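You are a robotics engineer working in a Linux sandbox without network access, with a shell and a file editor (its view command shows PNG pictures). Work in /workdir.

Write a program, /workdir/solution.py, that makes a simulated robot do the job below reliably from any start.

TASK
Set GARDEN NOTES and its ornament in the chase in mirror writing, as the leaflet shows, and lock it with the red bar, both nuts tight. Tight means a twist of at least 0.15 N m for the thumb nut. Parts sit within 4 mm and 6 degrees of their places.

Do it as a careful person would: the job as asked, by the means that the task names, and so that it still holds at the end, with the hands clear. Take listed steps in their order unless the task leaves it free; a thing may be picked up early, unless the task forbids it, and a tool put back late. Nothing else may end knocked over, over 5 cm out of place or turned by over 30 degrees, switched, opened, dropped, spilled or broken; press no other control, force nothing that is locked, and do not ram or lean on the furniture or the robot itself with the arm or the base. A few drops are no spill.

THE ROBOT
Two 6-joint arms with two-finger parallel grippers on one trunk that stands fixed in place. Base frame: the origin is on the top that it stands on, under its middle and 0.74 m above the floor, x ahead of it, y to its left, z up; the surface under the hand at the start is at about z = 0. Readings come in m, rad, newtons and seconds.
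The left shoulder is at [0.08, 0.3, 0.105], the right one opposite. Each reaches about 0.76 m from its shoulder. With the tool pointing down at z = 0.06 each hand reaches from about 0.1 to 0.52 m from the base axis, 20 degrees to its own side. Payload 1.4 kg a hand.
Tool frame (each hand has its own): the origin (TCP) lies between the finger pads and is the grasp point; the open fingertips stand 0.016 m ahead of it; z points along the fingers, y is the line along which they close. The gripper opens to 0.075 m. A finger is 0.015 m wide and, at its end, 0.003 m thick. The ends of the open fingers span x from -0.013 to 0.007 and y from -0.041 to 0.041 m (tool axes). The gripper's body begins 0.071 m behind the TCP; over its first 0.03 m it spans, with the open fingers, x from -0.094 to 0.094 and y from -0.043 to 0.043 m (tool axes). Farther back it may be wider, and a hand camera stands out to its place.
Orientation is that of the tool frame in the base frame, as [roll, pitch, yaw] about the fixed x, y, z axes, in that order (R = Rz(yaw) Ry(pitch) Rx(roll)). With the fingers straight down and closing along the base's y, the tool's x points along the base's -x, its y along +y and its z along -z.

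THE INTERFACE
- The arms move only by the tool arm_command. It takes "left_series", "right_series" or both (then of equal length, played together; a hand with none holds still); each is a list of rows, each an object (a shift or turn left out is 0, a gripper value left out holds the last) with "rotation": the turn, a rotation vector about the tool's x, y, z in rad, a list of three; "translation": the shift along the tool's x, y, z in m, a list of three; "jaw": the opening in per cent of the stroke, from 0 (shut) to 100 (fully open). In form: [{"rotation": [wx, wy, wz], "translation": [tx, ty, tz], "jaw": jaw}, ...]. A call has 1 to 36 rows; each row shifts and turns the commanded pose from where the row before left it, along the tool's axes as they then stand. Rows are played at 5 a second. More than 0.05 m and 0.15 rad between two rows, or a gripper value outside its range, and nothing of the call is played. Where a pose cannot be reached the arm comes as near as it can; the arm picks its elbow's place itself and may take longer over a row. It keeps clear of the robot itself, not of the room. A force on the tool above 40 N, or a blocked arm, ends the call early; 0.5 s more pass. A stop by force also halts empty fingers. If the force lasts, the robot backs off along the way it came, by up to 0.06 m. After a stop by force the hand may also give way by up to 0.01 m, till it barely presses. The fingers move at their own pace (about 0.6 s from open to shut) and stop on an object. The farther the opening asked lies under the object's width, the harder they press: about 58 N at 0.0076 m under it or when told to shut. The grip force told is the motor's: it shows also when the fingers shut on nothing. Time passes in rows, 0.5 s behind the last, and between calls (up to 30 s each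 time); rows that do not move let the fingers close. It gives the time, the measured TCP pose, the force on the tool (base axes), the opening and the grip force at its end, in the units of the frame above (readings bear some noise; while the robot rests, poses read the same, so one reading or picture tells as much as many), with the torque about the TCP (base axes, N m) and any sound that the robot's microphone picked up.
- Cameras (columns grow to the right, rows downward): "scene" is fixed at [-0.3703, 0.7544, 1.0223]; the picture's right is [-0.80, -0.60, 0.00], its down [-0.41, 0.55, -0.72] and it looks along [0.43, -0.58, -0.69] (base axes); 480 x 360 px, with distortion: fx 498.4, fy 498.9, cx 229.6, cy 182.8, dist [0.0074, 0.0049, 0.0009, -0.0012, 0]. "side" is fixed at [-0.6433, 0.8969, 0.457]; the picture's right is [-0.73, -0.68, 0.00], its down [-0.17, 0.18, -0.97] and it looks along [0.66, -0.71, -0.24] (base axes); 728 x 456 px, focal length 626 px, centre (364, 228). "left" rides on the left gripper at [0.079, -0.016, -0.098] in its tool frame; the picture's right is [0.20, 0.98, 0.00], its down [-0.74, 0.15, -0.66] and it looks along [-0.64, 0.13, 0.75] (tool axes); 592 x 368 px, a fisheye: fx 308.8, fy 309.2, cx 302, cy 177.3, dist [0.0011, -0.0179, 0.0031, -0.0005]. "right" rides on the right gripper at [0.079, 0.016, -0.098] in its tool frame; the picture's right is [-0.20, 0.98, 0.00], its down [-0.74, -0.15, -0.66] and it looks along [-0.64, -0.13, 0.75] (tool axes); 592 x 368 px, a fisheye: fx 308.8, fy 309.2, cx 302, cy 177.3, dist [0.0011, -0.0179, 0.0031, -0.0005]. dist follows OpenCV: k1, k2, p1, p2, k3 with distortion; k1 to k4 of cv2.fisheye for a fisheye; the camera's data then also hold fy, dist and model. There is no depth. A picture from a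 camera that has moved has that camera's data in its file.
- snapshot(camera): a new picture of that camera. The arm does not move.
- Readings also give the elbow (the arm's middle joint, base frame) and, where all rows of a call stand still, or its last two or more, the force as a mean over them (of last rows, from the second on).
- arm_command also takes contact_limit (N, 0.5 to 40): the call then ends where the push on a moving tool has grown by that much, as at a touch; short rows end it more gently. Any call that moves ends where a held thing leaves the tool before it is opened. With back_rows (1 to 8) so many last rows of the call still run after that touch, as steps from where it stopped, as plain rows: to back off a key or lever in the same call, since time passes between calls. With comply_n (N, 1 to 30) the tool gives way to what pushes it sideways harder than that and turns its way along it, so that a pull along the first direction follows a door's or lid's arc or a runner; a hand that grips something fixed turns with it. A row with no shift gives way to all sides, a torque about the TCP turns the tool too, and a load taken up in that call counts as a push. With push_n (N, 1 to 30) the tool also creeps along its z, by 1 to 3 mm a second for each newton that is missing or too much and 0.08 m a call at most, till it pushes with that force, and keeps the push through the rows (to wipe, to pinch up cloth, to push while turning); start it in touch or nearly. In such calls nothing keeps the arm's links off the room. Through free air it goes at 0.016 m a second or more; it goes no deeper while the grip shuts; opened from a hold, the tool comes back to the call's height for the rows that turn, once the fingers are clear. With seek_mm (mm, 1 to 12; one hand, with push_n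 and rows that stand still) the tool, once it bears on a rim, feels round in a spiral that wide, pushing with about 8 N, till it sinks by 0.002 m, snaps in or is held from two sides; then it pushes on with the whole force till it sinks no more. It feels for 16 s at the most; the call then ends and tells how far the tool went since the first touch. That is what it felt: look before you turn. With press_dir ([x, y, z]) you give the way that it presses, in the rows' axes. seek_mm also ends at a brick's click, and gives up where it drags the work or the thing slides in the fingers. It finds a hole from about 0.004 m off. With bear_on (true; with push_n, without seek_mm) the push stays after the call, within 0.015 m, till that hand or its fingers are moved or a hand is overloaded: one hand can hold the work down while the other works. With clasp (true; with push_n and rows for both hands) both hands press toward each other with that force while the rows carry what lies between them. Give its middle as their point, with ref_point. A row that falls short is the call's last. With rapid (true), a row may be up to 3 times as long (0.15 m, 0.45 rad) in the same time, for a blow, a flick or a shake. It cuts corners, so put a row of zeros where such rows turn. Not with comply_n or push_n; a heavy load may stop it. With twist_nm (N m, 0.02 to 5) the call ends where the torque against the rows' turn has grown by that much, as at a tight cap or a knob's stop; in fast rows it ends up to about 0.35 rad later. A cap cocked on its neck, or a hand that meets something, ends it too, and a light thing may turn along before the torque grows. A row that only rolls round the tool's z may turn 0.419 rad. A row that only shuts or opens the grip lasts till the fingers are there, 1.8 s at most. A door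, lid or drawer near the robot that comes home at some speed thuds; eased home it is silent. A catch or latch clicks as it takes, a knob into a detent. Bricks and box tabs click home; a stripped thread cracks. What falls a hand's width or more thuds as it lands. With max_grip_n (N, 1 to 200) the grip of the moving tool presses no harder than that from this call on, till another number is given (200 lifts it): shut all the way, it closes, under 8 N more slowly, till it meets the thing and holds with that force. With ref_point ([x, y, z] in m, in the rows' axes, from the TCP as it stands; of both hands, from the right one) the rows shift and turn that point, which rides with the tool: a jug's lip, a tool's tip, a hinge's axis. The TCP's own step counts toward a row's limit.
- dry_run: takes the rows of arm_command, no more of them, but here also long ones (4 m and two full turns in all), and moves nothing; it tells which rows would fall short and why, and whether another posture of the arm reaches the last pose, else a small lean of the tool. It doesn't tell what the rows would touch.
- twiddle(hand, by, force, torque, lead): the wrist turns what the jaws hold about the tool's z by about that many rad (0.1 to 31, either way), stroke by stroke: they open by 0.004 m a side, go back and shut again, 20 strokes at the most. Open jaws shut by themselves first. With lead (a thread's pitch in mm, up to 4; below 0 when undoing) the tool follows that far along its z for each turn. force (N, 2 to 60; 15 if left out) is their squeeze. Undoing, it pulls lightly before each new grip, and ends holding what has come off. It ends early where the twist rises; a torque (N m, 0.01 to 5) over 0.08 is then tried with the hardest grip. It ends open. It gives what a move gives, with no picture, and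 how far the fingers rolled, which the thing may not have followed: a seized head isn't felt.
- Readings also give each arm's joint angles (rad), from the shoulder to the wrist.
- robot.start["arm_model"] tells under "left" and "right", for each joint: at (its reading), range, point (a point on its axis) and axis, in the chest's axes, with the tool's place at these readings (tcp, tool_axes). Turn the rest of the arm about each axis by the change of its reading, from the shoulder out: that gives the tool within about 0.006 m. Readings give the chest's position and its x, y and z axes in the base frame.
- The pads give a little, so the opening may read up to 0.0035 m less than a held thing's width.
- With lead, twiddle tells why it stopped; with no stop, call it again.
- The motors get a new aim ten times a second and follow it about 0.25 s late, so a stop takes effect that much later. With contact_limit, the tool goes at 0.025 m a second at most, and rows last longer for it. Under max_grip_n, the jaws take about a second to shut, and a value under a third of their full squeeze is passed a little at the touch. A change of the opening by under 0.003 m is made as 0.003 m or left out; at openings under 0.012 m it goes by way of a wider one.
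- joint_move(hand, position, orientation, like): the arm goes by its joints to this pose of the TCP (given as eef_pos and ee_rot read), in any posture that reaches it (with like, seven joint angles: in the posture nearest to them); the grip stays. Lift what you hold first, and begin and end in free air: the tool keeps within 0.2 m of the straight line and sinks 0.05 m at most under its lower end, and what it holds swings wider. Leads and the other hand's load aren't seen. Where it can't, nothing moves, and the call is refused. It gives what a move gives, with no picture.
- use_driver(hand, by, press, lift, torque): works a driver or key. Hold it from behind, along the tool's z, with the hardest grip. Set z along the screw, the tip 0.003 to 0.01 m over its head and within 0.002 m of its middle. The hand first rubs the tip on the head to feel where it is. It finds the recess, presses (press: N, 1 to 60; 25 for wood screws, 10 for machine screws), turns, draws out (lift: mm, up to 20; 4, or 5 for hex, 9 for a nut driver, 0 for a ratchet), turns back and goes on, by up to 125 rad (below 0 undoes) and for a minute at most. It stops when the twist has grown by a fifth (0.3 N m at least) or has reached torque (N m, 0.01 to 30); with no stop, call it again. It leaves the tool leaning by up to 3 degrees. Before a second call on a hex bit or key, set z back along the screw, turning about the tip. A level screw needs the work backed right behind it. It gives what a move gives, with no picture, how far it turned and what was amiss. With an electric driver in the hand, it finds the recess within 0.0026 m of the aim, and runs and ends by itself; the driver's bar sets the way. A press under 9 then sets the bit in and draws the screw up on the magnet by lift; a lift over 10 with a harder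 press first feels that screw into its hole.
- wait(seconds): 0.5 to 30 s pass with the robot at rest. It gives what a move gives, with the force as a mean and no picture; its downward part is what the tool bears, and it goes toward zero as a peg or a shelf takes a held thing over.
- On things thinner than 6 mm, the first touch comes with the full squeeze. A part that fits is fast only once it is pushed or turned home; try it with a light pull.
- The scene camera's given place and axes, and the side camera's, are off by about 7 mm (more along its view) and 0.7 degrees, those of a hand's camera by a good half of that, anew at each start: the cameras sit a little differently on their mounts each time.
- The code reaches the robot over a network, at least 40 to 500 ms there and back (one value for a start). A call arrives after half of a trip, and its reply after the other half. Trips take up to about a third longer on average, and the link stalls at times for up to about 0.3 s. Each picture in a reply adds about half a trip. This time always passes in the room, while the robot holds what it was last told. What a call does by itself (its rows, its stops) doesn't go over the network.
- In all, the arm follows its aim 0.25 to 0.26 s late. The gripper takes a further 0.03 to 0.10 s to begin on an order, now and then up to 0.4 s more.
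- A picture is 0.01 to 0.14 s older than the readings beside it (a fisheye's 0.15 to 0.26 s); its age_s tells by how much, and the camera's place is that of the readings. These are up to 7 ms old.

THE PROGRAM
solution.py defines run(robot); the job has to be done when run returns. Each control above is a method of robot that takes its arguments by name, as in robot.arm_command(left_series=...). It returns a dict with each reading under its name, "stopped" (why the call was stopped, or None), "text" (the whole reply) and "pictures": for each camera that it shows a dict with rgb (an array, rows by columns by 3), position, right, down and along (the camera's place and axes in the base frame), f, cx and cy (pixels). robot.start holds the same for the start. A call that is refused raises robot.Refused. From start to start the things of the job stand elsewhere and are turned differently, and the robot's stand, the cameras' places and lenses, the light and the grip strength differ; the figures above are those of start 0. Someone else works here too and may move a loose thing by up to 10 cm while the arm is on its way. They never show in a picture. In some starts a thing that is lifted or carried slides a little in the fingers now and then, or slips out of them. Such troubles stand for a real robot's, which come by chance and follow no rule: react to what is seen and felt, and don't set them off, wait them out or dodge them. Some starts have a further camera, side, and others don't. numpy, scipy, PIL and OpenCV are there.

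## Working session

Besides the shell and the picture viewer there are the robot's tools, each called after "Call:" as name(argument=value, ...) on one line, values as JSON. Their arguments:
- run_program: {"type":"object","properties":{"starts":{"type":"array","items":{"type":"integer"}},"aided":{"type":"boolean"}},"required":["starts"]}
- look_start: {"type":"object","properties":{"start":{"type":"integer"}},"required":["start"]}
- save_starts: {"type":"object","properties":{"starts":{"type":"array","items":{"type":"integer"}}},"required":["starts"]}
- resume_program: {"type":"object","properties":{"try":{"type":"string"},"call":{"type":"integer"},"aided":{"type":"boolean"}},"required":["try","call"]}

Start 0 reads:
time: 0.0
left_eef_pos: [0.3995, 0.2968, 0.1294]
left_ee_rot: [-3.135, 0.007, -3.133]
left_contact_force: [-0.1, -0.1, 0.4]
left_moment: [-0.03, -0.02, -0.02]
left_gripper_width: 0.0751
left_grasp_force: 0.0
left_joint angles: [0.005, 0.431, 0.0, 1.279, 1.422, 1.564, 0.014]
left_elbow: [0.1899, 0.2991, 0.345]
right_eef_pos: [0.3999, -0.2969, 0.1307]
right_ee_rot: [3.134, 0.009, 3.133]
right_contact_force: [0.5, 0.0, 0.3]
right_moment: [0.0, 0.01, -0.01]
right_gripper_width: 0.0751
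right_grasp_force: 0.0
right_joint angles: [0.003, 0.433, 0.0, 1.272, 1.428, 1.564, 0.012]
right_elbow: [0.191, -0.2991, 0.3449]
chest position: [-0.0, -0.0001, 0.105]
chest axes: [[1.0, 0.0, 0.0], [0.0, 1.0, 0.0], [0.0, 0.0, 1.0]]
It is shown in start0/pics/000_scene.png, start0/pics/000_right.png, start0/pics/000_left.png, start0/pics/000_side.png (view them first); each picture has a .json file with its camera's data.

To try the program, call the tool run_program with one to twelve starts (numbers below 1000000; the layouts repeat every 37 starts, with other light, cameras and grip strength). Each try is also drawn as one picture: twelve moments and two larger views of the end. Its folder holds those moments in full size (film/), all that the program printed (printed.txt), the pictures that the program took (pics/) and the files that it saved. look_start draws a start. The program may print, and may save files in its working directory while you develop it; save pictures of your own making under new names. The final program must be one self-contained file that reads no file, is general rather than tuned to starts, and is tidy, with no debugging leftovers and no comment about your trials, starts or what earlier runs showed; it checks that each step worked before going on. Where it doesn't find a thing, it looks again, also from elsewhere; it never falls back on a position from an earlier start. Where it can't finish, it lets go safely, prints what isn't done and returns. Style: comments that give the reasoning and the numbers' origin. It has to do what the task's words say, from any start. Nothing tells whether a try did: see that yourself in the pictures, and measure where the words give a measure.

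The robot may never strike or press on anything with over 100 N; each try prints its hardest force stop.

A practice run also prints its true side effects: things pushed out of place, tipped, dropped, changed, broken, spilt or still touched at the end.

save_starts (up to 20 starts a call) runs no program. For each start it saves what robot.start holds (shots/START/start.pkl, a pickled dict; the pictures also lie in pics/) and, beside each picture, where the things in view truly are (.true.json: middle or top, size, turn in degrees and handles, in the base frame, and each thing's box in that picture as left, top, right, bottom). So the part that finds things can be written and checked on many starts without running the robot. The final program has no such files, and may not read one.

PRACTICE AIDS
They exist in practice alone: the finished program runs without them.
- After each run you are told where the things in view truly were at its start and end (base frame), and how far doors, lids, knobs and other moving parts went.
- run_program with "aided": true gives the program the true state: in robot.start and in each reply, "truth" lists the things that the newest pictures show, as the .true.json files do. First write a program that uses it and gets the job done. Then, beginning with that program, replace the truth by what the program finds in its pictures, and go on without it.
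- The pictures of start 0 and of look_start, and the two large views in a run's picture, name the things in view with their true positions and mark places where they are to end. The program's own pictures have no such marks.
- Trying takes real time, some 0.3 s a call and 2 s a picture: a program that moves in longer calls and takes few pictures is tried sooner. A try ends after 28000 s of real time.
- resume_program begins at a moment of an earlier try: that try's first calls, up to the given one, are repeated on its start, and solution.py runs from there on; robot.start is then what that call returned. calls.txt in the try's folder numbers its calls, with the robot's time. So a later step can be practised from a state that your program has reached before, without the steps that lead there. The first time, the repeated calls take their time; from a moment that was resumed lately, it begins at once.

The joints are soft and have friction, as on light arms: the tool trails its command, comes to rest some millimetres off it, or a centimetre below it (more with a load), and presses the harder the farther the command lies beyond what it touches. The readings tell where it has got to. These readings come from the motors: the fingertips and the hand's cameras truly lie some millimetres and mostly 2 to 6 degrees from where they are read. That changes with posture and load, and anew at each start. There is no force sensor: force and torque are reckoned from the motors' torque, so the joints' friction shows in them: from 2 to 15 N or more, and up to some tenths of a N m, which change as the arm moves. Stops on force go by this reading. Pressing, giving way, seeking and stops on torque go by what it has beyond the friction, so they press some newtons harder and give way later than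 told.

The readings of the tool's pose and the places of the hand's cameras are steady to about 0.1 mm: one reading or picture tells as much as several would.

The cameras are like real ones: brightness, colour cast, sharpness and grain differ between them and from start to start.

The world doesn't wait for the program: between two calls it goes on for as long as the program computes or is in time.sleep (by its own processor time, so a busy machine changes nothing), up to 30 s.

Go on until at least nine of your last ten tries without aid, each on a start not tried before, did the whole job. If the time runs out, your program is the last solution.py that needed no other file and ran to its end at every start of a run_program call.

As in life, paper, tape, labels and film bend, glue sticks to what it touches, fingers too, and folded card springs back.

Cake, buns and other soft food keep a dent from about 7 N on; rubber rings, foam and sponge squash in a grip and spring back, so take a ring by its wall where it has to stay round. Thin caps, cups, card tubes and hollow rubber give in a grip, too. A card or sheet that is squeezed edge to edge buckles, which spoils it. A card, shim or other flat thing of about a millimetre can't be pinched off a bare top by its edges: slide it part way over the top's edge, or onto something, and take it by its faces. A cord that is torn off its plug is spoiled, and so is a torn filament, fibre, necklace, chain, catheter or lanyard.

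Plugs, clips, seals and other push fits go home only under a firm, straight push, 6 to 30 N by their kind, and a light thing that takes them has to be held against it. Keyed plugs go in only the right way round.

```bash
cd /workdir; ls -laR . | head -60; for f in start0/pics/*.json; do echo $f; cat $f; echo; done; nproc; free -g; python3 --version
```

```text
.:
total 16
drwxr-xr-x  4 agent agent 4096 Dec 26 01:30 .
drwxr-xr-x 22 root  root  4096 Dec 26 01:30 ..
drwxr-xr-x  2 agent agent 4096 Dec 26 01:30 pics
drwxr-xr-x  3 agent agent 4096 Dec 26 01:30 start0

./pics:
total 8
drwxr-xr-x 2 agent agent 4096 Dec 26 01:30 .
drwxr-xr-x 4 agent agent 4096 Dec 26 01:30 ..

./start0:
total 12
drwxr-xr-x 3 agent agent 4096 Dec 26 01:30 .
drwxr-xr-x 4 agent agent 4096 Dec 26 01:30 ..
drwxr-xr-x 2 agent agent 4096 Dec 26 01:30 pics

./start0/pics:
total 1336
drwxr-xr-x 2 agent agent   4096 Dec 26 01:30 .
drwxr-xr-x 3 agent agent   4096 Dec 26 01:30 ..
-rw-r--r-- 1 agent agent    275 Jan  1  1970 000_left.json
-rw-r--r-- 1 agent agent 291133 Jan  1  1970 000_left.png
-rw-r--r-- 1 agent agent    276 Jan  1  1970 000_right.json
-rw-r--r-- 1 agent agent 263033 Jan  1  1970 000_right.png
-rw-r--r-- 1 agent agent    278 Jan  1  1970 000_scene.json
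-rw-r--r-- 1 agent agent 292823 Jan  1  1970 000_scene.png
-rw-r--r-- 1 agent agent    198 Jan  1  1970 000_side.json
-rw-r--r-- 1 agent agent 485551 Jan  1  1970 000_side.png
start0/pics/000_left.json
{"position": [0.3191, 0.2809, 0.2266], "right": [-0.2114, 0.9774, -0.0078], "down": [0.732, 0.1636, 0.6614], "along": [0.6477, 0.1341, -0.7501], "f": 308.8, "cx": 302.0, "cy": 177.3, "fy": 309.2, "dist": [0.0011, -0.0179, 0.0031, -0.0005], "model": "fisheye", "age_s": 0.219}
start0/pics/000_right.json
{"position": [0.3193, -0.2808, 0.2283], "right": [0.2117, 0.9773, 0.0097], "down": [0.731, -0.1649, 0.6622], "along": [0.6488, -0.1331, -0.7493], "f": 308.8, "cx": 302.0, "cy": 177.3, "fy": 309.2, "dist": [0.0011, -0.0179, 0.0031, -0.0005], "model": "fisheye", "age_s": 0.182}
start0/pics/000_scene.json
{"position": [-0.3703, 0.7544, 1.0223], "right": [-0.8013, -0.5982, 0.0], "down": [-0.4124, 0.5524, -0.7245], "along": [0.4334, -0.5805, -0.6893], "f": 498.4, "cx": 229.6, "cy": 182.8, "fy": 498.9, "dist": [0.0074, 0.0049, 0.0009, -0.0012, 0], "model": "radial", "age_s": 0.045}
start0/pics/000_side.json
{"position": [-0.6433, 0.8969, 0.457], "right": [-0.7289, -0.6846, 0.0], "down": [-0.167, 0.1778, -0.9698], "along": [0.6639, -0.7069, -0.2439], "f": 626.4, "cx": 364.0, "cy": 228.0, "age_s": 0.037}
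2
               total        used        free      shared  buff/cache   available
Mem:               3           0           3           0           0           3
Swap:              0           0           0
Python 3.13.15
```

View /workdir/start0/pics/000_scene.png

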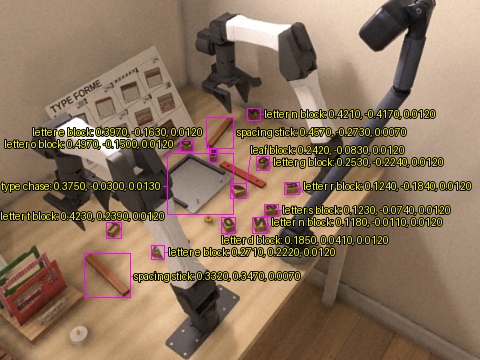

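View /workdir/start0/pics/000_right.png

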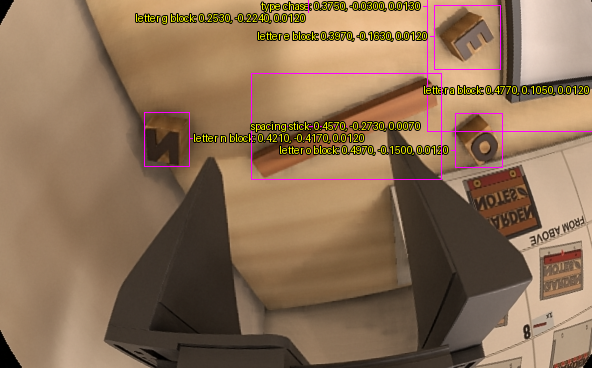

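View /workdir/start0/pics/000_left.png

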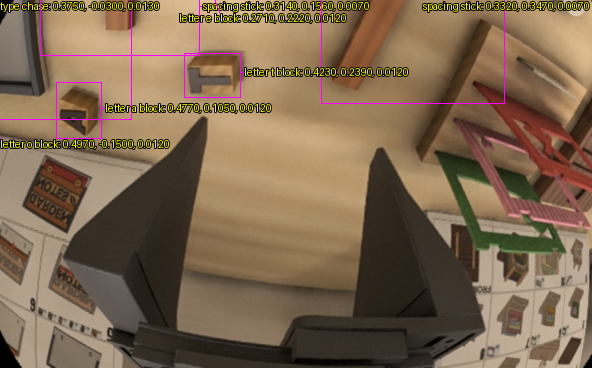

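View /workdir/start0/pics/000_side.png

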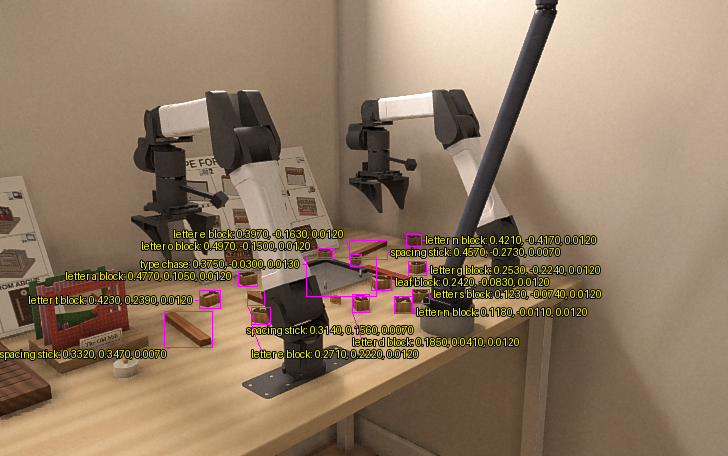

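Call:
save_starts(starts=[0,1,2,3,4,5,6,7,8,9,10,11,12,13,14,15,16,17,18,19])

```text
shots/0: start.pkl, pics/000_scene.true.json, pics/000_right.true.json, pics/000_left.true.json, pics/000_side.true.json
shots/1: start.pkl, pics/000_scene.true.json, pics/000_right.true.json, pics/000_left.true.json, pics/000_side.true.json
shots/2: start.pkl, pics/000_scene.true.json, pics/000_right.true.json, pics/000_left.true.json, pics/000_side.true.json
shots/3: start.pkl, pics/000_scene.true.json, pics/000_right.true.json, pics/000_left.true.json, pics/000_side.true.json
shots/4: start.pkl, pics/000_scene.true.json, pics/000_right.true.json, pics/000_left.true.json, pics/000_side.true.json
shots/5: start.pkl, pics/000_scene.true.json, pics/000_right.true.json, pics/000_left.true.json, pics/000_side.true.json
shots/6: start.pkl, pics/000_scene.true.json, pics/000_right.true.json, pics/000_left.true.json, pics/000_side.true.json
shots/7: start.pkl, pics/000_scene.true.json, pics/000_right.true.json, pics/000_left.true.json, pics/000_side.true.json
shots/8: start.pkl, pics/000_scene.true.json, pics/000_right.true.json, pics/000_left.true.json, pics/000_side.true.json
shots/9: start.pkl, pics/000_scene.true.json, pics/000_right.true.json, pics/000_left.true.json, pics/000_side.true.json
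shots/10: start.pkl, pics/000_scene.true.json, pics/000_right.true.json, pics/000_left.true.json, pics/000_side.true.json
shots/11: start.pkl, pics/000_scene.true.json, pics/000_right.true.json, pics/000_left.true.json, pics/000_side.true.json
shots/12: start.pkl, pics/000_scene.true.json, pics/000_right.true.json, pics/000_left.true.json, pics/000_side.true.json
shots/13: start.pkl, pics/000_scene.true.json, pics/000_right.true.json, pics/000_left.true.json, pics/000_side.true.json
shots/14: start.pkl, pics/000_scene.true.json, pics/000_right.true.json, pics/000_left.true.json, pics/000_side.true.json
shots/15: start.pkl, pics/000_scene.true.json, pics/000_right.true.json, pics/000_left.true.json, pics/000_side.true.json
shots/16: start.pkl, pics/000_scene.true.json, pics/000_right.true.json, pics/000_left.true.json, pics/000_side.true.json
shots/17: start.pkl, pics/000_scene.true.json, pics/000_right.true.json, pics/000_left.true.json, pics/000_side.true.json
shots/18: start.pkl, pics/000_scene.true.json, pics/000_right.true.json, pics/000_left.true.json, pics/000_side.true.json
shots/19: start.pkl, pics/000_scene.true.json, pics/000_right.true.json, pics/000_left.true.json, pics/000_side.true.json
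```

```bash
cd /workdir; ls -la shots/0 shots/0/pics; python3 - <<'E'
import json,pickle
for c in ['scene','right']:
    d=json.load(open(f'shots/0/pics/000_{c}.true.json'))
    print(c,type(d))
    if isinstance(d,dict):
        for k,v in d.items():
            if isinstance(v,list):
                for x in v: print('  ',x)
            else: print(k,v)
    else:
        for x in d: print(x)
s=pickle.load(open('shots/0/start.pkl','rb'))
for k,v in s.items():
    if k=='pictures': print({c:{kk:(vv.shape if hasattr(vv,'shape') else vv) for kk,vv in p.items()} for c,p in v.items()})
    else: print(k,repr(v))
E
pip list 2>/dev/null
```

```text
shots/0:
total 2776
drwxr-xr-x  3 agent agent    4096 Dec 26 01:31 .
drwxr-xr-x 22 agent agent    4096 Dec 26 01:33 ..
drwxr-xr-x  2 agent agent    4096 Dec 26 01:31 pics
-rw-r--r--  1 agent agent 2826800 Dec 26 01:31 start.pkl

shots/0/pics:
total 1336
drwxr-xr-x 2 agent agent   4096 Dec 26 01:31 .
drwxr-xr-x 3 agent agent   4096 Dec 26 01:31 ..
-rw-r--r-- 1 agent agent    275 Jan  1  1970 000_left.json
-rw-r--r-- 1 agent agent 287293 Jan  1  1970 000_left.png
-rw-r--r-- 1 agent agent   2538 Jan  1  1970 000_left.true.json
-rw-r--r-- 1 agent agent    276 Jan  1  1970 000_right.json
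-rw-r--r-- 1 agent agent 261112 Jan  1  1970 000_right.png
-rw-r--r-- 1 agent agent   2538 Jan  1  1970 000_right.true.json
-rw-r--r-- 1 agent agent    278 Jan  1  1970 000_scene.json
-rw-r--r-- 1 agent agent 281986 Jan  1  1970 000_scene.png
-rw-r--r-- 1 agent agent   2742 Jan  1  1970 000_scene.true.json
-rw-r--r-- 1 agent agent    198 Jan  1  1970 000_side.json
-rw-r--r-- 1 agent agent 489262 Jan  1  1970 000_side.png
-rw-r--r-- 1 agent agent   2772 Jan  1  1970 000_side.true.json
scene <class 'dict'>
time_s 0.0
   {'name': 'type chase', 'centre': [0.375, -0.03, 0.013], 'size': [0.182, 0.171, 0.027], 'yaw': -90.0, 'tilt': 0, 'foot_top_z': [0.0, 0.027], 'box': [167, 153, 233, 214]}
   {'name': 'spacing stick', 'centre': [0.314, 0.156, 0.007], 'size': [0.16, 0.021, 0.013], 'yaw': 1.0, 'tilt': 0, 'foot_top_z': [0.0, 0.013]}
   {'name': 'letter g block', 'centre': [0.253, -0.224, 0.012], 'size': [0.027, 0.034, 0.023], 'yaw': -4.0, 'tilt': 0, 'foot_top_z': [0.0, 0.023], 'box': [256, 156, 269, 170]}
   {'name': 'letter a block', 'centre': [0.477, 0.105, 0.012], 'size': [0.03, 0.034, 0.023], 'yaw': 167.0, 'tilt': 0, 'foot_top_z': [0.0, 0.023]}
   {'name': 'letter r block', 'centre': [0.124, -0.184, 0.012], 'size': [0.024, 0.034, 0.023], 'yaw': 136.0, 'tilt': 0, 'foot_top_z': [0.0, 0.023], 'box': [284, 182, 299, 194]}
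   {'name': 'letter d block', 'centre': [0.185, 0.041, 0.012], 'size': [0.026, 0.034, 0.023], 'yaw': -117.0, 'tilt': 0, 'foot_top_z': [0.0, 0.023], 'box': [221, 217, 235, 233]}
   {'name': 'letter e block', 'centre': [0.271, 0.222, 0.012], 'size': [0.02, 0.034, 0.023], 'yaw': 113.0, 'tilt': 0, 'foot_top_z': [0.0, 0.023], 'box': [151, 245, 164, 259]}
   {'name': 'letter n block', 'centre': [0.421, -0.417, 0.012], 'size': [0.032, 0.034, 0.023], 'yaw': -118.0, 'tilt': 0, 'foot_top_z': [0.0, 0.023], 'box': [247, 108, 260, 120]}
   {'name': 'spacing stick', 'centre': [0.332, 0.347, 0.007], 'size': [0.16, 0.021, 0.013], 'yaw': 173.0, 'tilt': 0, 'foot_top_z': [0.0, 0.013], 'box': [84, 253, 130, 297]}
   {'name': 'letter n block', 'centre': [0.118, -0.011, 0.012], 'size': [0.032, 0.034, 0.023], 'yaw': 47.0, 'tilt': 0, 'foot_top_z': [0.0, 0.023], 'box': [252, 217, 267, 233]}
   {'name': 'letter o block', 'centre': [0.497, -0.15, 0.012], 'size': [0.029, 0.034, 0.023], 'yaw': -58.0, 'tilt': 0, 'foot_top_z': [0.0, 0.023], 'box': [180, 140, 193, 151]}
   {'name': 'letter t block', 'centre': [0.423, 0.239, 0.012], 'size': [0.023, 0.034, 0.023], 'yaw': -170.0, 'tilt': 0, 'foot_top_z': [0.0, 0.023], 'box': [106, 222, 121, 238]}
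   {'name': 'letter e block', 'centre': [0.397, -0.163, 0.012], 'size': [0.02, 0.034, 0.023], 'yaw': -150.0, 'tilt': 0, 'foot_top_z': [0.0, 0.023], 'box': [209, 149, 217, 162]}
   {'name': 'letter s block', 'centre': [0.123, -0.074, 0.012], 'size': [0.021, 0.034, 0.023], 'yaw': -45.0, 'tilt': 0, 'foot_top_z': [0.0, 0.023], 'box': [264, 204, 278, 216]}
   {'name': 'leaf block', 'centre': [0.242, -0.083, 0.012], 'size': [0.035, 0.034, 0.023], 'yaw': 63.0, 'tilt': 0, 'foot_top_z': [0.0, 0.023], 'box': [230, 183, 246, 198]}
   {'name': 'spacing stick', 'centre': [0.457, -0.273, 0.007], 'size': [0.16, 0.021, 0.013], 'yaw': -78.0, 'tilt': 0, 'foot_top_z': [0.0, 0.013], 'box': [206, 117, 233, 148]}
right <class 'dict'>
time_s 0.0
   {'name': 'type chase', 'centre': [0.375, -0.03, 0.013], 'size': [0.182, 0.171, 0.027], 'yaw': -90.0, 'tilt': 0, 'foot_top_z': [0.0, 0.027], 'box': [427, -143, 642, 131]}
   {'name': 'spacing stick', 'centre': [0.314, 0.156, 0.007], 'size': [0.16, 0.021, 0.013], 'yaw': 1.0, 'tilt': 0, 'foot_top_z': [0.0, 0.013]}
   {'name': 'letter g block', 'centre': [0.253, -0.224, 0.012], 'size': [0.027, 0.034, 0.023], 'yaw': -4.0, 'tilt': 0, 'foot_top_z': [0.0, 0.023], 'box': [312, -165, 385, -113]}
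   {'name': 'letter a block', 'centre': [0.477, 0.105, 0.012], 'size': [0.03, 0.034, 0.023], 'yaw': 167.0, 'tilt': 0, 'foot_top_z': [0.0, 0.023], 'box': [611, 69, 640, 110]}
   {'name': 'letter r block', 'centre': [0.124, -0.184, 0.012], 'size': [0.024, 0.034, 0.023], 'yaw': 136.0, 'tilt': 0, 'foot_top_z': [0.0, 0.023]}
   {'name': 'letter d block', 'centre': [0.185, 0.041, 0.012], 'size': [0.026, 0.034, 0.023], 'yaw': -117.0, 'tilt': 0, 'foot_top_z': [0.0, 0.023]}
   {'name': 'letter e block', 'centre': [0.271, 0.222, 0.012], 'size': [0.02, 0.034, 0.023], 'yaw': 113.0, 'tilt': 0, 'foot_top_z': [0.0, 0.023]}
   {'name': 'letter n block', 'centre': [0.421, -0.417, 0.012], 'size': [0.032, 0.034, 0.023], 'yaw': -118.0, 'tilt': 0, 'foot_top_z': [0.0, 0.023], 'box': [144, 112, 189, 166]}
   {'name': 'spacing stick', 'centre': [0.332, 0.347, 0.007], 'size': [0.16, 0.021, 0.013], 'yaw': 173.0, 'tilt': 0, 'foot_top_z': [0.0, 0.013]}
   {'name': 'letter n block', 'centre': [0.118, -0.011, 0.012], 'size': [0.032, 0.034, 0.023], 'yaw': 47.0, 'tilt': 0, 'foot_top_z': [0.0, 0.023]}
   {'name': 'letter o block', 'centre': [0.497, -0.15, 0.012], 'size': [0.029, 0.034, 0.023], 'yaw': -58.0, 'tilt': 0, 'foot_top_z': [0.0, 0.023], 'box': [455, 113, 502, 167]}
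   {'name': 'letter t block', 'centre': [0.423, 0.239, 0.012], 'size': [0.023, 0.034, 0.023], 'yaw': -170.0, 'tilt': 0, 'foot_top_z': [0.0, 0.023]}
   {'name': 'letter e block', 'centre': [0.397, -0.163, 0.012], 'size': [0.02, 0.034, 0.023], 'yaw': -150.0, 'tilt': 0, 'foot_top_z': [0.0, 0.023], 'box': [434, 5, 500, 69]}
   {'name': 'letter s block', 'centre': [0.123, -0.074, 0.012], 'size': [0.021, 0.034, 0.023], 'yaw': -45.0, 'tilt': 0, 'foot_top_z': [0.0, 0.023]}
   {'name': 'leaf block', 'centre': [0.242, -0.083, 0.012], 'size': [0.035, 0.034, 0.023], 'yaw': 63.0, 'tilt': 0, 'foot_top_z': [0.0, 0.023]}
   {'name': 'spacing stick', 'centre': [0.457, -0.273, 0.007], 'size': [0.16, 0.021, 0.013], 'yaw': -78.0, 'tilt': 0, 'foot_top_z': [0.0, 0.013], 'box': [251, 73, 441, 179]}
stopped None
text 'time: 0.0\nleft_eef_pos: [0.3995, 0.2968, 0.1294]\nleft_ee_rot: [-3.135, 0.007, -3.133]\nleft_contact_force: [-0.1, -0.1, 0.4]\nleft_moment: [-0.03, -0.02, -0.02]\nleft_gripper_width: 0.0751\nleft_grasp_force: 0.0\nleft_joint angles: [0.005, 0.431, 0.0, 1.279, 1.422, 1.564, 0.014]\nleft_elbow: [0.1899, 0.2991, 0.345]\nright_eef_pos: [0.3999, -0.2969, 0.1307]\nright_ee_rot: [3.134, 0.009, 3.133]\nright_contact_force: [0.5, 0.0, 0.3]\nright_moment: [0.0, 0.01, -0.01]\nright_gripper_width: 0.0751\nright_grasp_force: 0.0\nright_joint angles: [0.003, 0.433, 0.0, 1.272, 1.428, 1.564, 0.012]\nright_elbow: [0.191, -0.2991, 0.3449]\nchest position: [-0.0, -0.0001, 0.105]\nchest axes: [[1.0, 0.0, 0.0], [0.0, 1.0, 0.0], [0.0, 0.0, 1.0]]'
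time 0.0
left_eef_pos [0.3995, 0.2968, 0.1294]
left_ee_rot [-3.135, 0.007, -3.133]
left_contact_force [-0.1, -0.1, 0.4]
left_moment [-0.03, -0.02, -0.02]
left_gripper_width 0.0751
left_grasp_force 0.0
left_joint angles [0.005, 0.431, 0.0, 1.279, 1.422, 1.564, 0.014]
left_elbow [0.1899, 0.2991, 0.345]
right_eef_pos [0.3999, -0.2969, 0.1307]
right_ee_rot [3.134, 0.009, 3.133]
right_contact_force [0.5, 0.0, 0.3]
right_moment [0.0, 0.01, -0.01]
right_gripper_width 0.0751
right_grasp_force 0.0
right_joint angles [0.003, 0.433, 0.0, 1.272, 1.428, 1.564, 0.012]
right_elbow [0.191, -0.2991, 0.3449]
chest position [-0.0, -0.0001, 0.105]
chest axes [[1.0, 0.0, 0.0], [0.0, 1.0, 0.0], [0.0, 0.0, 1.0]]
{'scene': {'position': (3,), 'right': (3,), 'down': (3,), 'along': (3,), 'f': 498.4, 'cx': 229.6, 'cy': 182.8, 'fy': 498.9, 'dist': (5,), 'model': 'radial', 'age_s': 0.045, 'rgb': (360, 480, 3)}, 'right': {'position': (3,), 'right': (3,), 'down': (3,), 'along': (3,), 'f': 308.8, 'cx': 302.0, 'cy': 177.3, 'fy': 309.2, 'dist': (4,), 'model': 'fisheye', 'age_s': 0.182, 'rgb': (368, 592, 3)}, 'left': {'position': (3,), 'right': (3,), 'down': (3,), 'along': (3,), 'f': 308.8, 'cx': 302.0, 'cy': 177.3, 'fy': 309.2, 'dist': (4,), 'model': 'fisheye', 'age_s': 0.219, 'rgb': (368, 592, 3)}, 'side': {'position': (3,), 'right': (3,), 'down': (3,), 'along': (3,), 'f': 626.4, 'cx': 364.0, 'cy': 228.0, 'age_s': 0.037, 'rgb': (456, 728, 3)}}
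arm_model {'left': {'at': [0.00436, 0.43179, 0.0, 1.27933, 1.42297, 1.56329, 0.01361], 'range': [[-2.58309, 3.01942], [-1.53589, 2.05949], [0.0, 0.0], [0.03491, 3.05433], [-1.53589, 1.53589], [0.03491, 3.10669], [-2.05949, 2.05949]], 'point': [[0.06, 0.3, -0.0409], [0.08, 0.2999, 0.0], [0.08, 0.2999, 0.0], [0.1905, 0.2994, 0.2398], [0.4415, 0.2983, 0.2649], [0.4815, 0.2981, 0.1912], [0.4423, 0.298, 0.1556]], 'axis': [[0.0, 0.0, -1.0], [0.0044, 1.0, 0.0], [0.0, 0.0, 0.0], [0.0044, 1.0, 0.0], [0.0044, 1.0, 0.0], [1.0, -0.0044, 0.0075], [-0.0074, 0.0076, 0.9999]], 'slides': [False, False, False, False, False, False, False], 'tcp': [0.3993, 0.2966, 0.0243], 'tool_axes': [[-0.9999, -0.0092, -0.0074], [-0.0092, 0.9999, -0.0077], [0.0074, -0.0076, -0.9999]]}, 'right': {'at': [0.00367, 0.43337, 0.0, 1.27165, 1.4275, 1.56434, 0.01239], 'range': [[-2.58309, 3.01942], [-1.53589, 2.05949], [0.0, 0.0], [0.03491, 3.05433], [-1.53589, 1.53589], [0.03491, 3.10669], [-2.05949, 2.05949]], 'point': [[0.06, -0.3, -0.0409], [0.08, -0.2999, 0.0], [0.08, -0.2999, 0.0], [0.1909, -0.2995, 0.2396], [0.4417, -0.2986, 0.2663], [0.4819, -0.2984, 0.1926], [0.4427, -0.2983, 0.157]], 'axis': [[0.0, 0.0, 1.0], [-0.0037, 1.0, 0.0], [0.0, 0.0, 0.0], [-0.0037, 1.0, 0.0], [-0.0037, 1.0, 0.0], [-1.0, -0.0037, -0.009], [0.009, 0.0066, -0.9999]], 'slides': [False, False, False, False, False, False, False], 'tcp': [0.3999, -0.2971, 0.0256], 'tool_axes': [[-0.9999, 0.0087, -0.0089], [0.0087, 0.9999, 0.0067], [0.009, 0.0066, -0.9999]]}}
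```

View /tmp/m1.png

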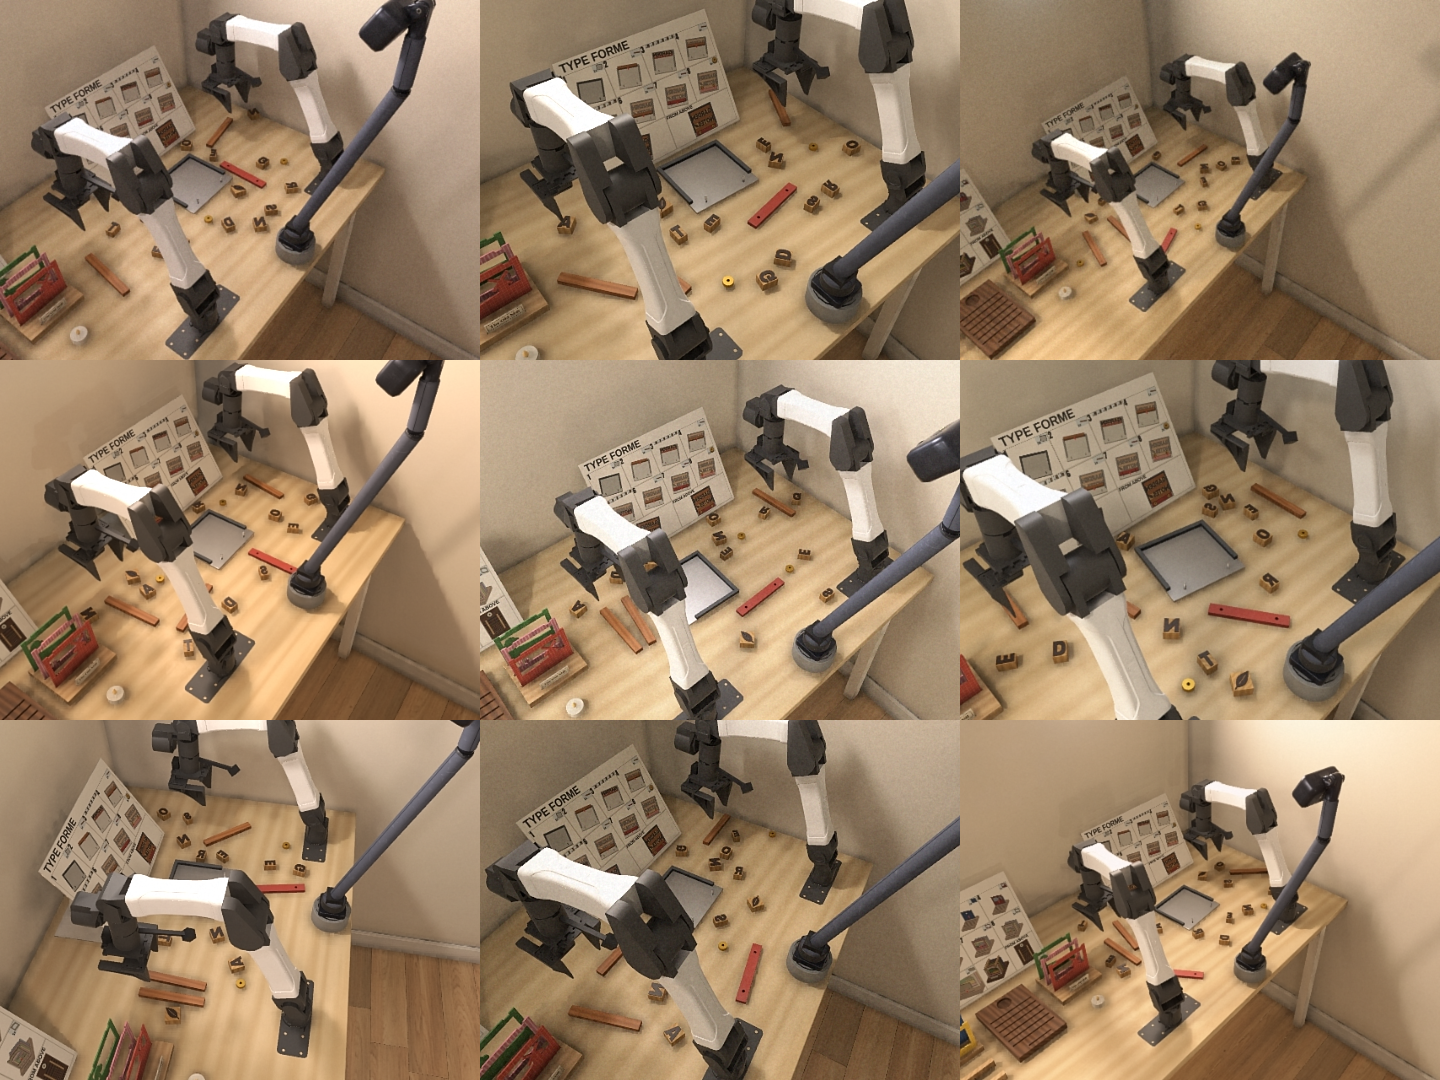

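View /tmp/s0.png

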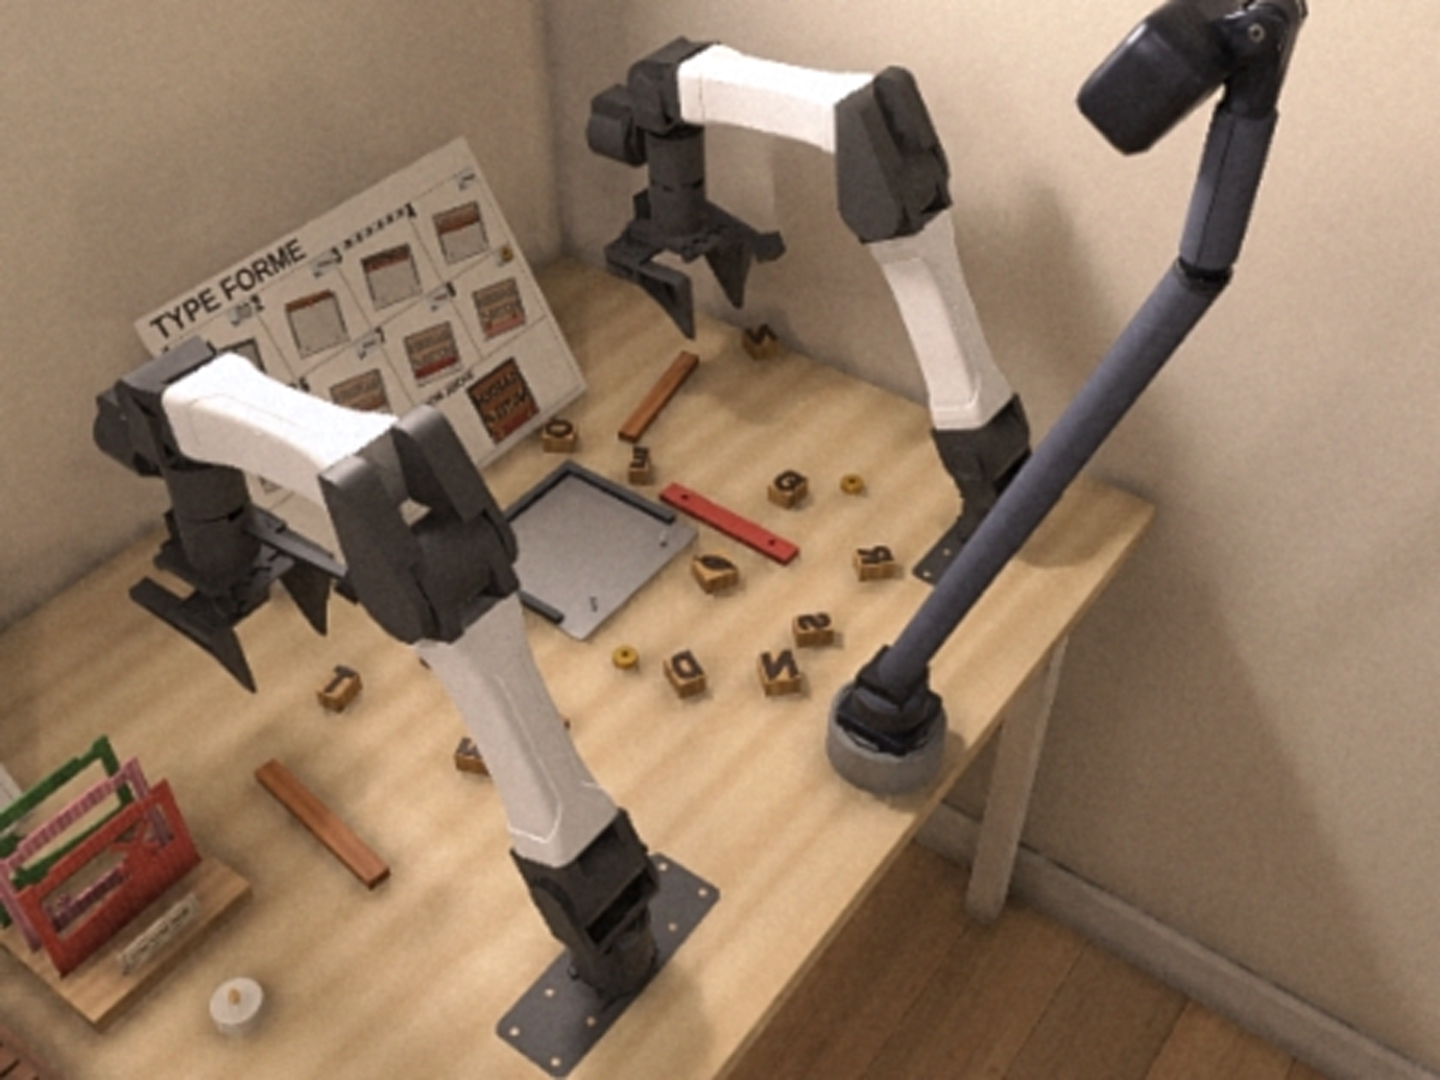

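Call:
save_starts(starts=[20,21,22,23,24,25,26,27,28,29,30,31,32,33,34,35,36])

```text
shots/20: start.pkl, pics/000_scene.true.json, pics/000_right.true.json, pics/000_left.true.json, pics/000_side.true.json
shots/21: start.pkl, pics/000_scene.true.json, pics/000_right.true.json, pics/000_left.true.json, pics/000_side.true.json
shots/22: start.pkl, pics/000_scene.true.json, pics/000_right.true.json, pics/000_left.true.json, pics/000_side.true.json
shots/23: start.pkl, pics/000_scene.true.json, pics/000_right.true.json, pics/000_left.true.json, pics/000_side.true.json
shots/24: start.pkl, pics/000_scene.true.json, pics/000_right.true.json, pics/000_left.true.json, pics/000_side.true.json
shots/25: start.pkl, pics/000_scene.true.json, pics/000_right.true.json, pics/000_left.true.json, pics/000_side.true.json
shots/26: start.pkl, pics/000_scene.true.json, pics/000_right.true.json, pics/000_left.true.json, pics/000_side.true.json
shots/27: start.pkl, pics/000_scene.true.json, pics/000_right.true.json, pics/000_left.true.json, pics/000_side.true.json
shots/28: start.pkl, pics/000_scene.true.json, pics/000_right.true.json, pics/000_left.true.json, pics/000_side.true.json
shots/29: start.pkl, pics/000_scene.true.json, pics/000_right.true.json, pics/000_left.true.json, pics/000_side.true.json
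shots/30: start.pkl, pics/000_scene.true.json, pics/000_right.true.json, pics/000_left.true.json, pics/000_side.true.json
shots/31: start.pkl, pics/000_scene.true.json, pics/000_right.true.json, pics/000_left.true.json, pics/000_side.true.json
shots/32: start.pkl, pics/000_scene.true.json, pics/000_right.true.json, pics/000_left.true.json, pics/000_side.true.json
shots/33: start.pkl, pics/000_scene.true.json, pics/000_right.true.json, pics/000_left.true.json, pics/000_side.true.json
shots/34: start.pkl, pics/000_scene.true.json, pics/000_right.true.json, pics/000_left.true.json, pics/000_side.true.json
shots/35: start.pkl, pics/000_scene.true.json, pics/000_right.true.json, pics/000_left.true.json, pics/000_side.true.json
shots/36: start.pkl, pics/000_scene.true.json, pics/000_right.true.json, pics/000_left.true.json, pics/000_side.true.json
```

Call:
look_start(start=5)

```text
time: 0.0
left_eef_pos: [0.3999, 0.2963, 0.1221]
left_ee_rot: [-3.133, 0.009, -3.133]
left_contact_force: [-0.3, 0.5, -0.4]
left_moment: [-0.04, 0.0, 0.02]
left_gripper_width: 0.075
left_grasp_force: 0.1
left_joint angles: [0.005, 0.431, 0.0, 1.309, 1.395, 1.562, 0.014]
left_elbow: [0.1901, 0.299, 0.3451]
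right_eef_pos: [0.3973, -0.2964, 0.1317]
right_ee_rot: [3.133, -0.002, 3.133]
right_contact_force: [-0.2, 0.2, -0.4]
right_moment: [-0.05, -0.02, 0.01]
right_gripper_width: 0.075
right_grasp_force: 0.0
right_joint angles: [0.005, 0.433, 0.0, 1.269, 1.44, 1.562, 0.014]
right_elbow: [0.1909, -0.299, 0.3449]
chest position: [-0.0001, -0.0, 0.1049]
chest axes: [[1.0, 0.0, 0.0], [0.0, 1.0, 0.0], [0.0, 0.0, 1.0]]
pictures: runs/003_start5/pics/000_scene.png, runs/003_start5/pics/000_right.png, runs/003_start5/pics/000_left.png, runs/003_start5/pics/000_side.png
```

View /workdir/runs/003_start5/pics/000_scene.png

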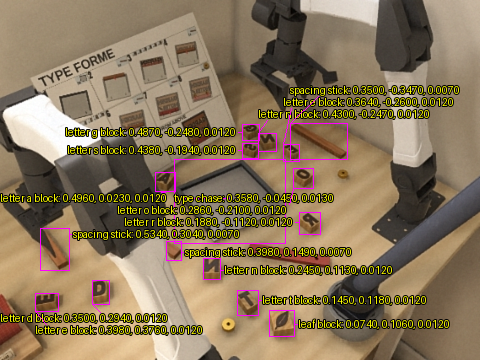

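```bash
cd /workdir; python3 - <<'E'
import json,pickle,numpy as np,cv2
W=1400;H=1000
im=np.full((H,W,3),255,np.uint8)
def P(x,y): return (int(W/2-y*1300),int(H-80-x*1300))
names=set()
for i in range(37):
    th={}
    for c in ['scene','right','left','side']:
        try: d=json.load(open(f'shots/{i}/pics/000_{c}.true.json'))
        except Exception as e: continue
        L=[v for v in d.values() if isinstance(v,list)][0]
        for x in L: th[(x['name'],tuple(x['centre']))]=x
    s=pickle.load(open(f'shots/{i}/start.pkl','rb'))
    ch=[x for x in th.values() if 'chase' in x['name']]
    print(i,len(th),list(s['pictures'].keys()),[(c['centre'],c['yaw'],c['size']) for c in ch],s['left_eef_pos'],s['right_eef_pos'], sum(1 for x in th.values() if x['centre'][1]>ch[0]['centre'][1]))
    for x in th.values():
        names.add((x['name'],tuple(x['size']),x['tilt']))
        col=(0,0,255) if 'chase' in x['name'] else (0,150,0) if 'stick' in x['name'] else (255,0,0)
        a=np.radians(x['yaw']);u=np.array([np.cos(a),np.sin(a)]);v=np.array([-u[1],u[0]])
        c=np.array(x['centre'][:2]);sx,sy=x['size'][:2]
        pts=np.array([P(*(c+u*sx/2*a_+v*sy/2*b_)) for a_,b_ in [(1,1),(1,-1),(-1,-1),(-1,1)]])
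        cv2.polylines(im,[pts],True,col,1)
for x in np.arange(0,.7,.1):
    cv2.line(im,P(x,-.5),P(x,.5),(200,200,200));cv2.putText(im,f'{x:.1f}',P(x,.53),0,.5,(0,0,0))
for y in np.arange(-.5,.51,.1):
    cv2.line(im,P(0,y),P(.6,y),(200,200,200));cv2.putText(im,f'{y:.1f}',P(-.03,y),0,.5,(0,0,0))
cv2.imwrite('/tmp/lay.png',im)
for n in sorted(names): print(n)
E
```

```text
0 16 ['scene', 'right', 'left', 'side'] [([0.375, -0.03, 0.013], -90.0, [0.182, 0.171, 0.027])] [0.3995, 0.2968, 0.1294] [0.3999, -0.2969, 0.1307] 7
1 16 ['scene', 'right', 'left', 'side'] [([0.416, -0.032, 0.013], -93.0, [0.182, 0.171, 0.027])] [0.3995, 0.2965, 0.1305] [0.3993, -0.2969, 0.131] 9
2 16 ['scene', 'right', 'left', 'side'] [([0.375, -0.03, 0.013], -90.0, [0.182, 0.171, 0.027])] [0.3997, 0.2966, 0.1305] [0.3996, -0.2967, 0.1307] 8
3 16 ['scene', 'right', 'left', 'side'] [([0.325, -0.03, 0.013], -90.0, [0.182, 0.171, 0.027])] [0.3989, 0.2961, 0.1306] [0.3996, -0.2968, 0.1311] 9
4 16 ['scene', 'right', 'left', 'side'] [([0.344, 0.088, 0.013], 177.0, [0.182, 0.171, 0.027])] [0.3993, 0.297, 0.1309] [0.4, -0.2968, 0.1308] 7
5 16 ['scene', 'right', 'left', 'side'] [([0.358, -0.045, 0.013], -102.0, [0.182, 0.171, 0.027])] [0.3999, 0.2963, 0.1221] [0.3973, -0.2964, 0.1317] 8
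6 16 ['scene', 'right', 'left', 'side'] [([0.375, -0.03, 0.013], -90.0, [0.182, 0.171, 0.027])] [0.3995, 0.2966, 0.1305] [0.3997, -0.2965, 0.1306] 7
7 16 ['scene', 'right', 'left', 'side'] [([0.375, -0.03, 0.013], -90.0, [0.182, 0.171, 0.027])] [0.399, 0.2961, 0.1344] [0.3999, -0.2969, 0.1305] 7
8 16 ['scene', 'right', 'left', 'side'] [([0.358, -0.101, 0.013], -86.0, [0.182, 0.171, 0.027])] [0.3899, 0.2192, 0.1305] [0.3994, -0.2968, 0.1309] 8
9 16 ['scene', 'right', 'left', 'side'] [([0.375, -0.03, 0.013], -90.0, [0.182, 0.171, 0.027])] [0.3993, 0.2968, 0.1303] [0.3999, -0.2965, 0.1307] 8
10 16 ['scene', 'right', 'left', 'side'] [([0.356, 0.018, 0.013], -87.0, [0.182, 0.171, 0.027])] [0.3989, 0.2966, 0.1312] [0.3989, -0.2967, 0.1307] 8
11 16 ['scene', 'right', 'left', 'side'] [([0.37, -0.034, 0.013], -91.0, [0.182, 0.171, 0.027])] [0.3996, 0.2967, 0.1303] [0.3995, -0.2967, 0.1306] 9
12 16 ['scene', 'right', 'left', 'side'] [([0.372, -0.02, 0.013], 92.0, [0.182, 0.171, 0.027])] [0.3995, 0.2966, 0.1218] [0.3992, -0.2969, 0.1307] 8
13 16 ['scene', 'right', 'left', 'side'] [([0.356, -0.033, 0.013], -90.0, [0.182, 0.171, 0.027])] [0.4, 0.2964, 0.1156] [0.3995, -0.2969, 0.1307] 8
14 16 ['scene', 'right', 'left', 'side'] [([0.392, 0.006, 0.013], -83.0, [0.182, 0.171, 0.027])] [0.3995, 0.2966, 0.1243] [0.3992, -0.2973, 0.1306] 6
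15 16 ['scene', 'right', 'left', 'side'] [([0.412, -0.113, 0.013], -96.0, [0.182, 0.171, 0.027])] [0.3895, 0.2186, 0.1306] [0.3995, -0.2966, 0.1309] 11
16 16 ['scene', 'right', 'left', 'side'] [([0.375, -0.438, 0.013], -100.0, [0.182, 0.171, 0.027])] [0.3993, 0.2966, 0.1296] [0.3994, -0.2976, 0.1307] 10
17 16 ['scene', 'right', 'left', 'side'] [([0.375, -0.03, 0.013], -90.0, [0.182, 0.171, 0.027])] [0.3995, 0.2963, 0.1322] [0.3995, -0.2967, 0.1304] 5
18 16 ['scene', 'right', 'left', 'side'] [([0.373, -0.046, 0.013], 78.0, [0.182, 0.171, 0.027])] [0.3997, 0.2964, 0.1302] [0.3992, -0.2969, 0.1308] 7
19 16 ['scene', 'right', 'left', 'side'] [([0.375, -0.13, 0.013], -90.0, [0.182, 0.171, 0.027])] [0.3997, 0.2962, 0.1358] [0.397, -0.2969, 0.1318] 10
20 16 ['scene', 'right', 'left', 'side'] [([0.393, -0.141, 0.013], -87.0, [0.182, 0.171, 0.027])] [0.3892, 0.2188, 0.1304] [0.3995, -0.2967, 0.1307] 9
21 16 ['scene', 'right', 'left', 'side'] [([0.43, -0.01, 0.013], -89.0, [0.182, 0.171, 0.027])] [0.3997, 0.2966, 0.1104] [0.3997, -0.2977, 0.1306] 7
22 16 ['scene', 'right', 'left', 'side'] [([0.363, -0.242, 0.013], -84.0, [0.182, 0.171, 0.027])] [0.399, 0.2965, 0.1387] [0.1571, -0.5371, 0.1306] 8
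23 16 ['scene', 'right', 'left', 'side'] [([0.307, -0.103, 0.013], 0.0, [0.182, 0.171, 0.027])] [0.3994, 0.2968, 0.1224] [0.3996, -0.2971, 0.1306] 10
24 16 ['scene', 'right', 'left', 'side'] [([0.375, -0.08, 0.013], -90.0, [0.182, 0.171, 0.027])] [0.3999, 0.2971, 0.1321] [0.3991, -0.2969, 0.1309] 9
25 16 ['scene', 'right', 'left', 'side'] [([0.386, -0.121, 0.013], -94.0, [0.182, 0.171, 0.027])] [0.4052, 0.2965, 0.1356] [0.3995, -0.2969, 0.1304] 9
26 16 ['scene', 'right', 'left', 'side'] [([0.395, -0.173, 0.013], -94.0, [0.182, 0.171, 0.027])] [0.3895, 0.219, 0.1302] [0.3995, -0.2968, 0.1306] 9
27 16 ['scene', 'right', 'left', 'side'] [([0.373, -0.007, 0.013], -95.0, [0.182, 0.171, 0.027])] [0.3994, 0.2965, 0.1165] [0.3999, -0.2967, 0.1305] 7
28 16 ['scene', 'right', 'left', 'side'] [([0.316, -0.127, 0.013], -91.0, [0.182, 0.171, 0.027])] [0.3997, 0.2966, 0.146] [0.3997, -0.2968, 0.1305] 7
29 16 ['scene', 'right', 'left', 'side'] [([0.429, -0.014, 0.013], -91.0, [0.182, 0.171, 0.027])] [0.3995, 0.2971, 0.1303] [0.3997, -0.2965, 0.1304] 8
30 16 ['scene', 'right', 'left', 'side'] [([0.395, -0.133, 0.013], 6.0, [0.182, 0.171, 0.027])] [0.4045, 0.2962, 0.1348] [0.3993, -0.2967, 0.1308] 8
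31 16 ['scene', 'right', 'left', 'side'] [([0.375, -0.03, 0.013], -90.0, [0.182, 0.171, 0.027])] [0.3994, 0.2968, 0.1303] [0.3993, -0.2964, 0.1307] 8
32 16 ['scene', 'right', 'left', 'side'] [([0.361, -0.036, 0.013], -100.0, [0.182, 0.171, 0.027])] [0.3992, 0.2963, 0.131] [0.4001, -0.2965, 0.1307] 8
33 16 ['scene', 'right', 'left', 'side'] [([0.402, -0.066, 0.013], 178.0, [0.182, 0.171, 0.027])] [0.3997, 0.2962, 0.1324] [0.3998, -0.2965, 0.1306] 10
34 16 ['scene', 'right', 'left', 'side'] [([0.34, -0.091, 0.013], 3.0, [0.182, 0.171, 0.027])] [0.3995, 0.2969, 0.1396] [0.3996, -0.2968, 0.1305] 7
35 16 ['scene', 'right', 'left', 'side'] [([0.265, -0.099, 0.013], -2.0, [0.182, 0.171, 0.027])] [0.3997, 0.296, 0.1308] [0.4, -0.2968, 0.1307] 9
36 16 ['scene', 'right', 'left', 'side'] [([0.366, -0.027, 0.013], -91.0, [0.182, 0.171, 0.027])] [0.3996, 0.2964, 0.12] [0.3991, -0.2969, 0.1312] 8
('leaf block', (0.035, 0.034, 0.023), 0)
('letter a block', (0.03, 0.034, 0.023), 0)
('letter d block', (0.026, 0.034, 0.023), 0)
('letter e block', (0.02, 0.034, 0.023), 0)
('letter g block', (0.027, 0.034, 0.023), 0)
('letter n block', (0.032, 0.034, 0.023), 0)
('letter o block', (0.029, 0.034, 0.023), 0)
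('letter r block', (0.024, 0.034, 0.023), 0)
('letter s block', (0.021, 0.034, 0.023), 0)
('letter t block', (0.023, 0.034, 0.023), 0)
('red clamp bar', (0.16, 0.024, 0.01), 0)
('spacing stick', (0.16, 0.021, 0.013), 0)
('type chase', (0.182, 0.171, 0.027), 0)
```

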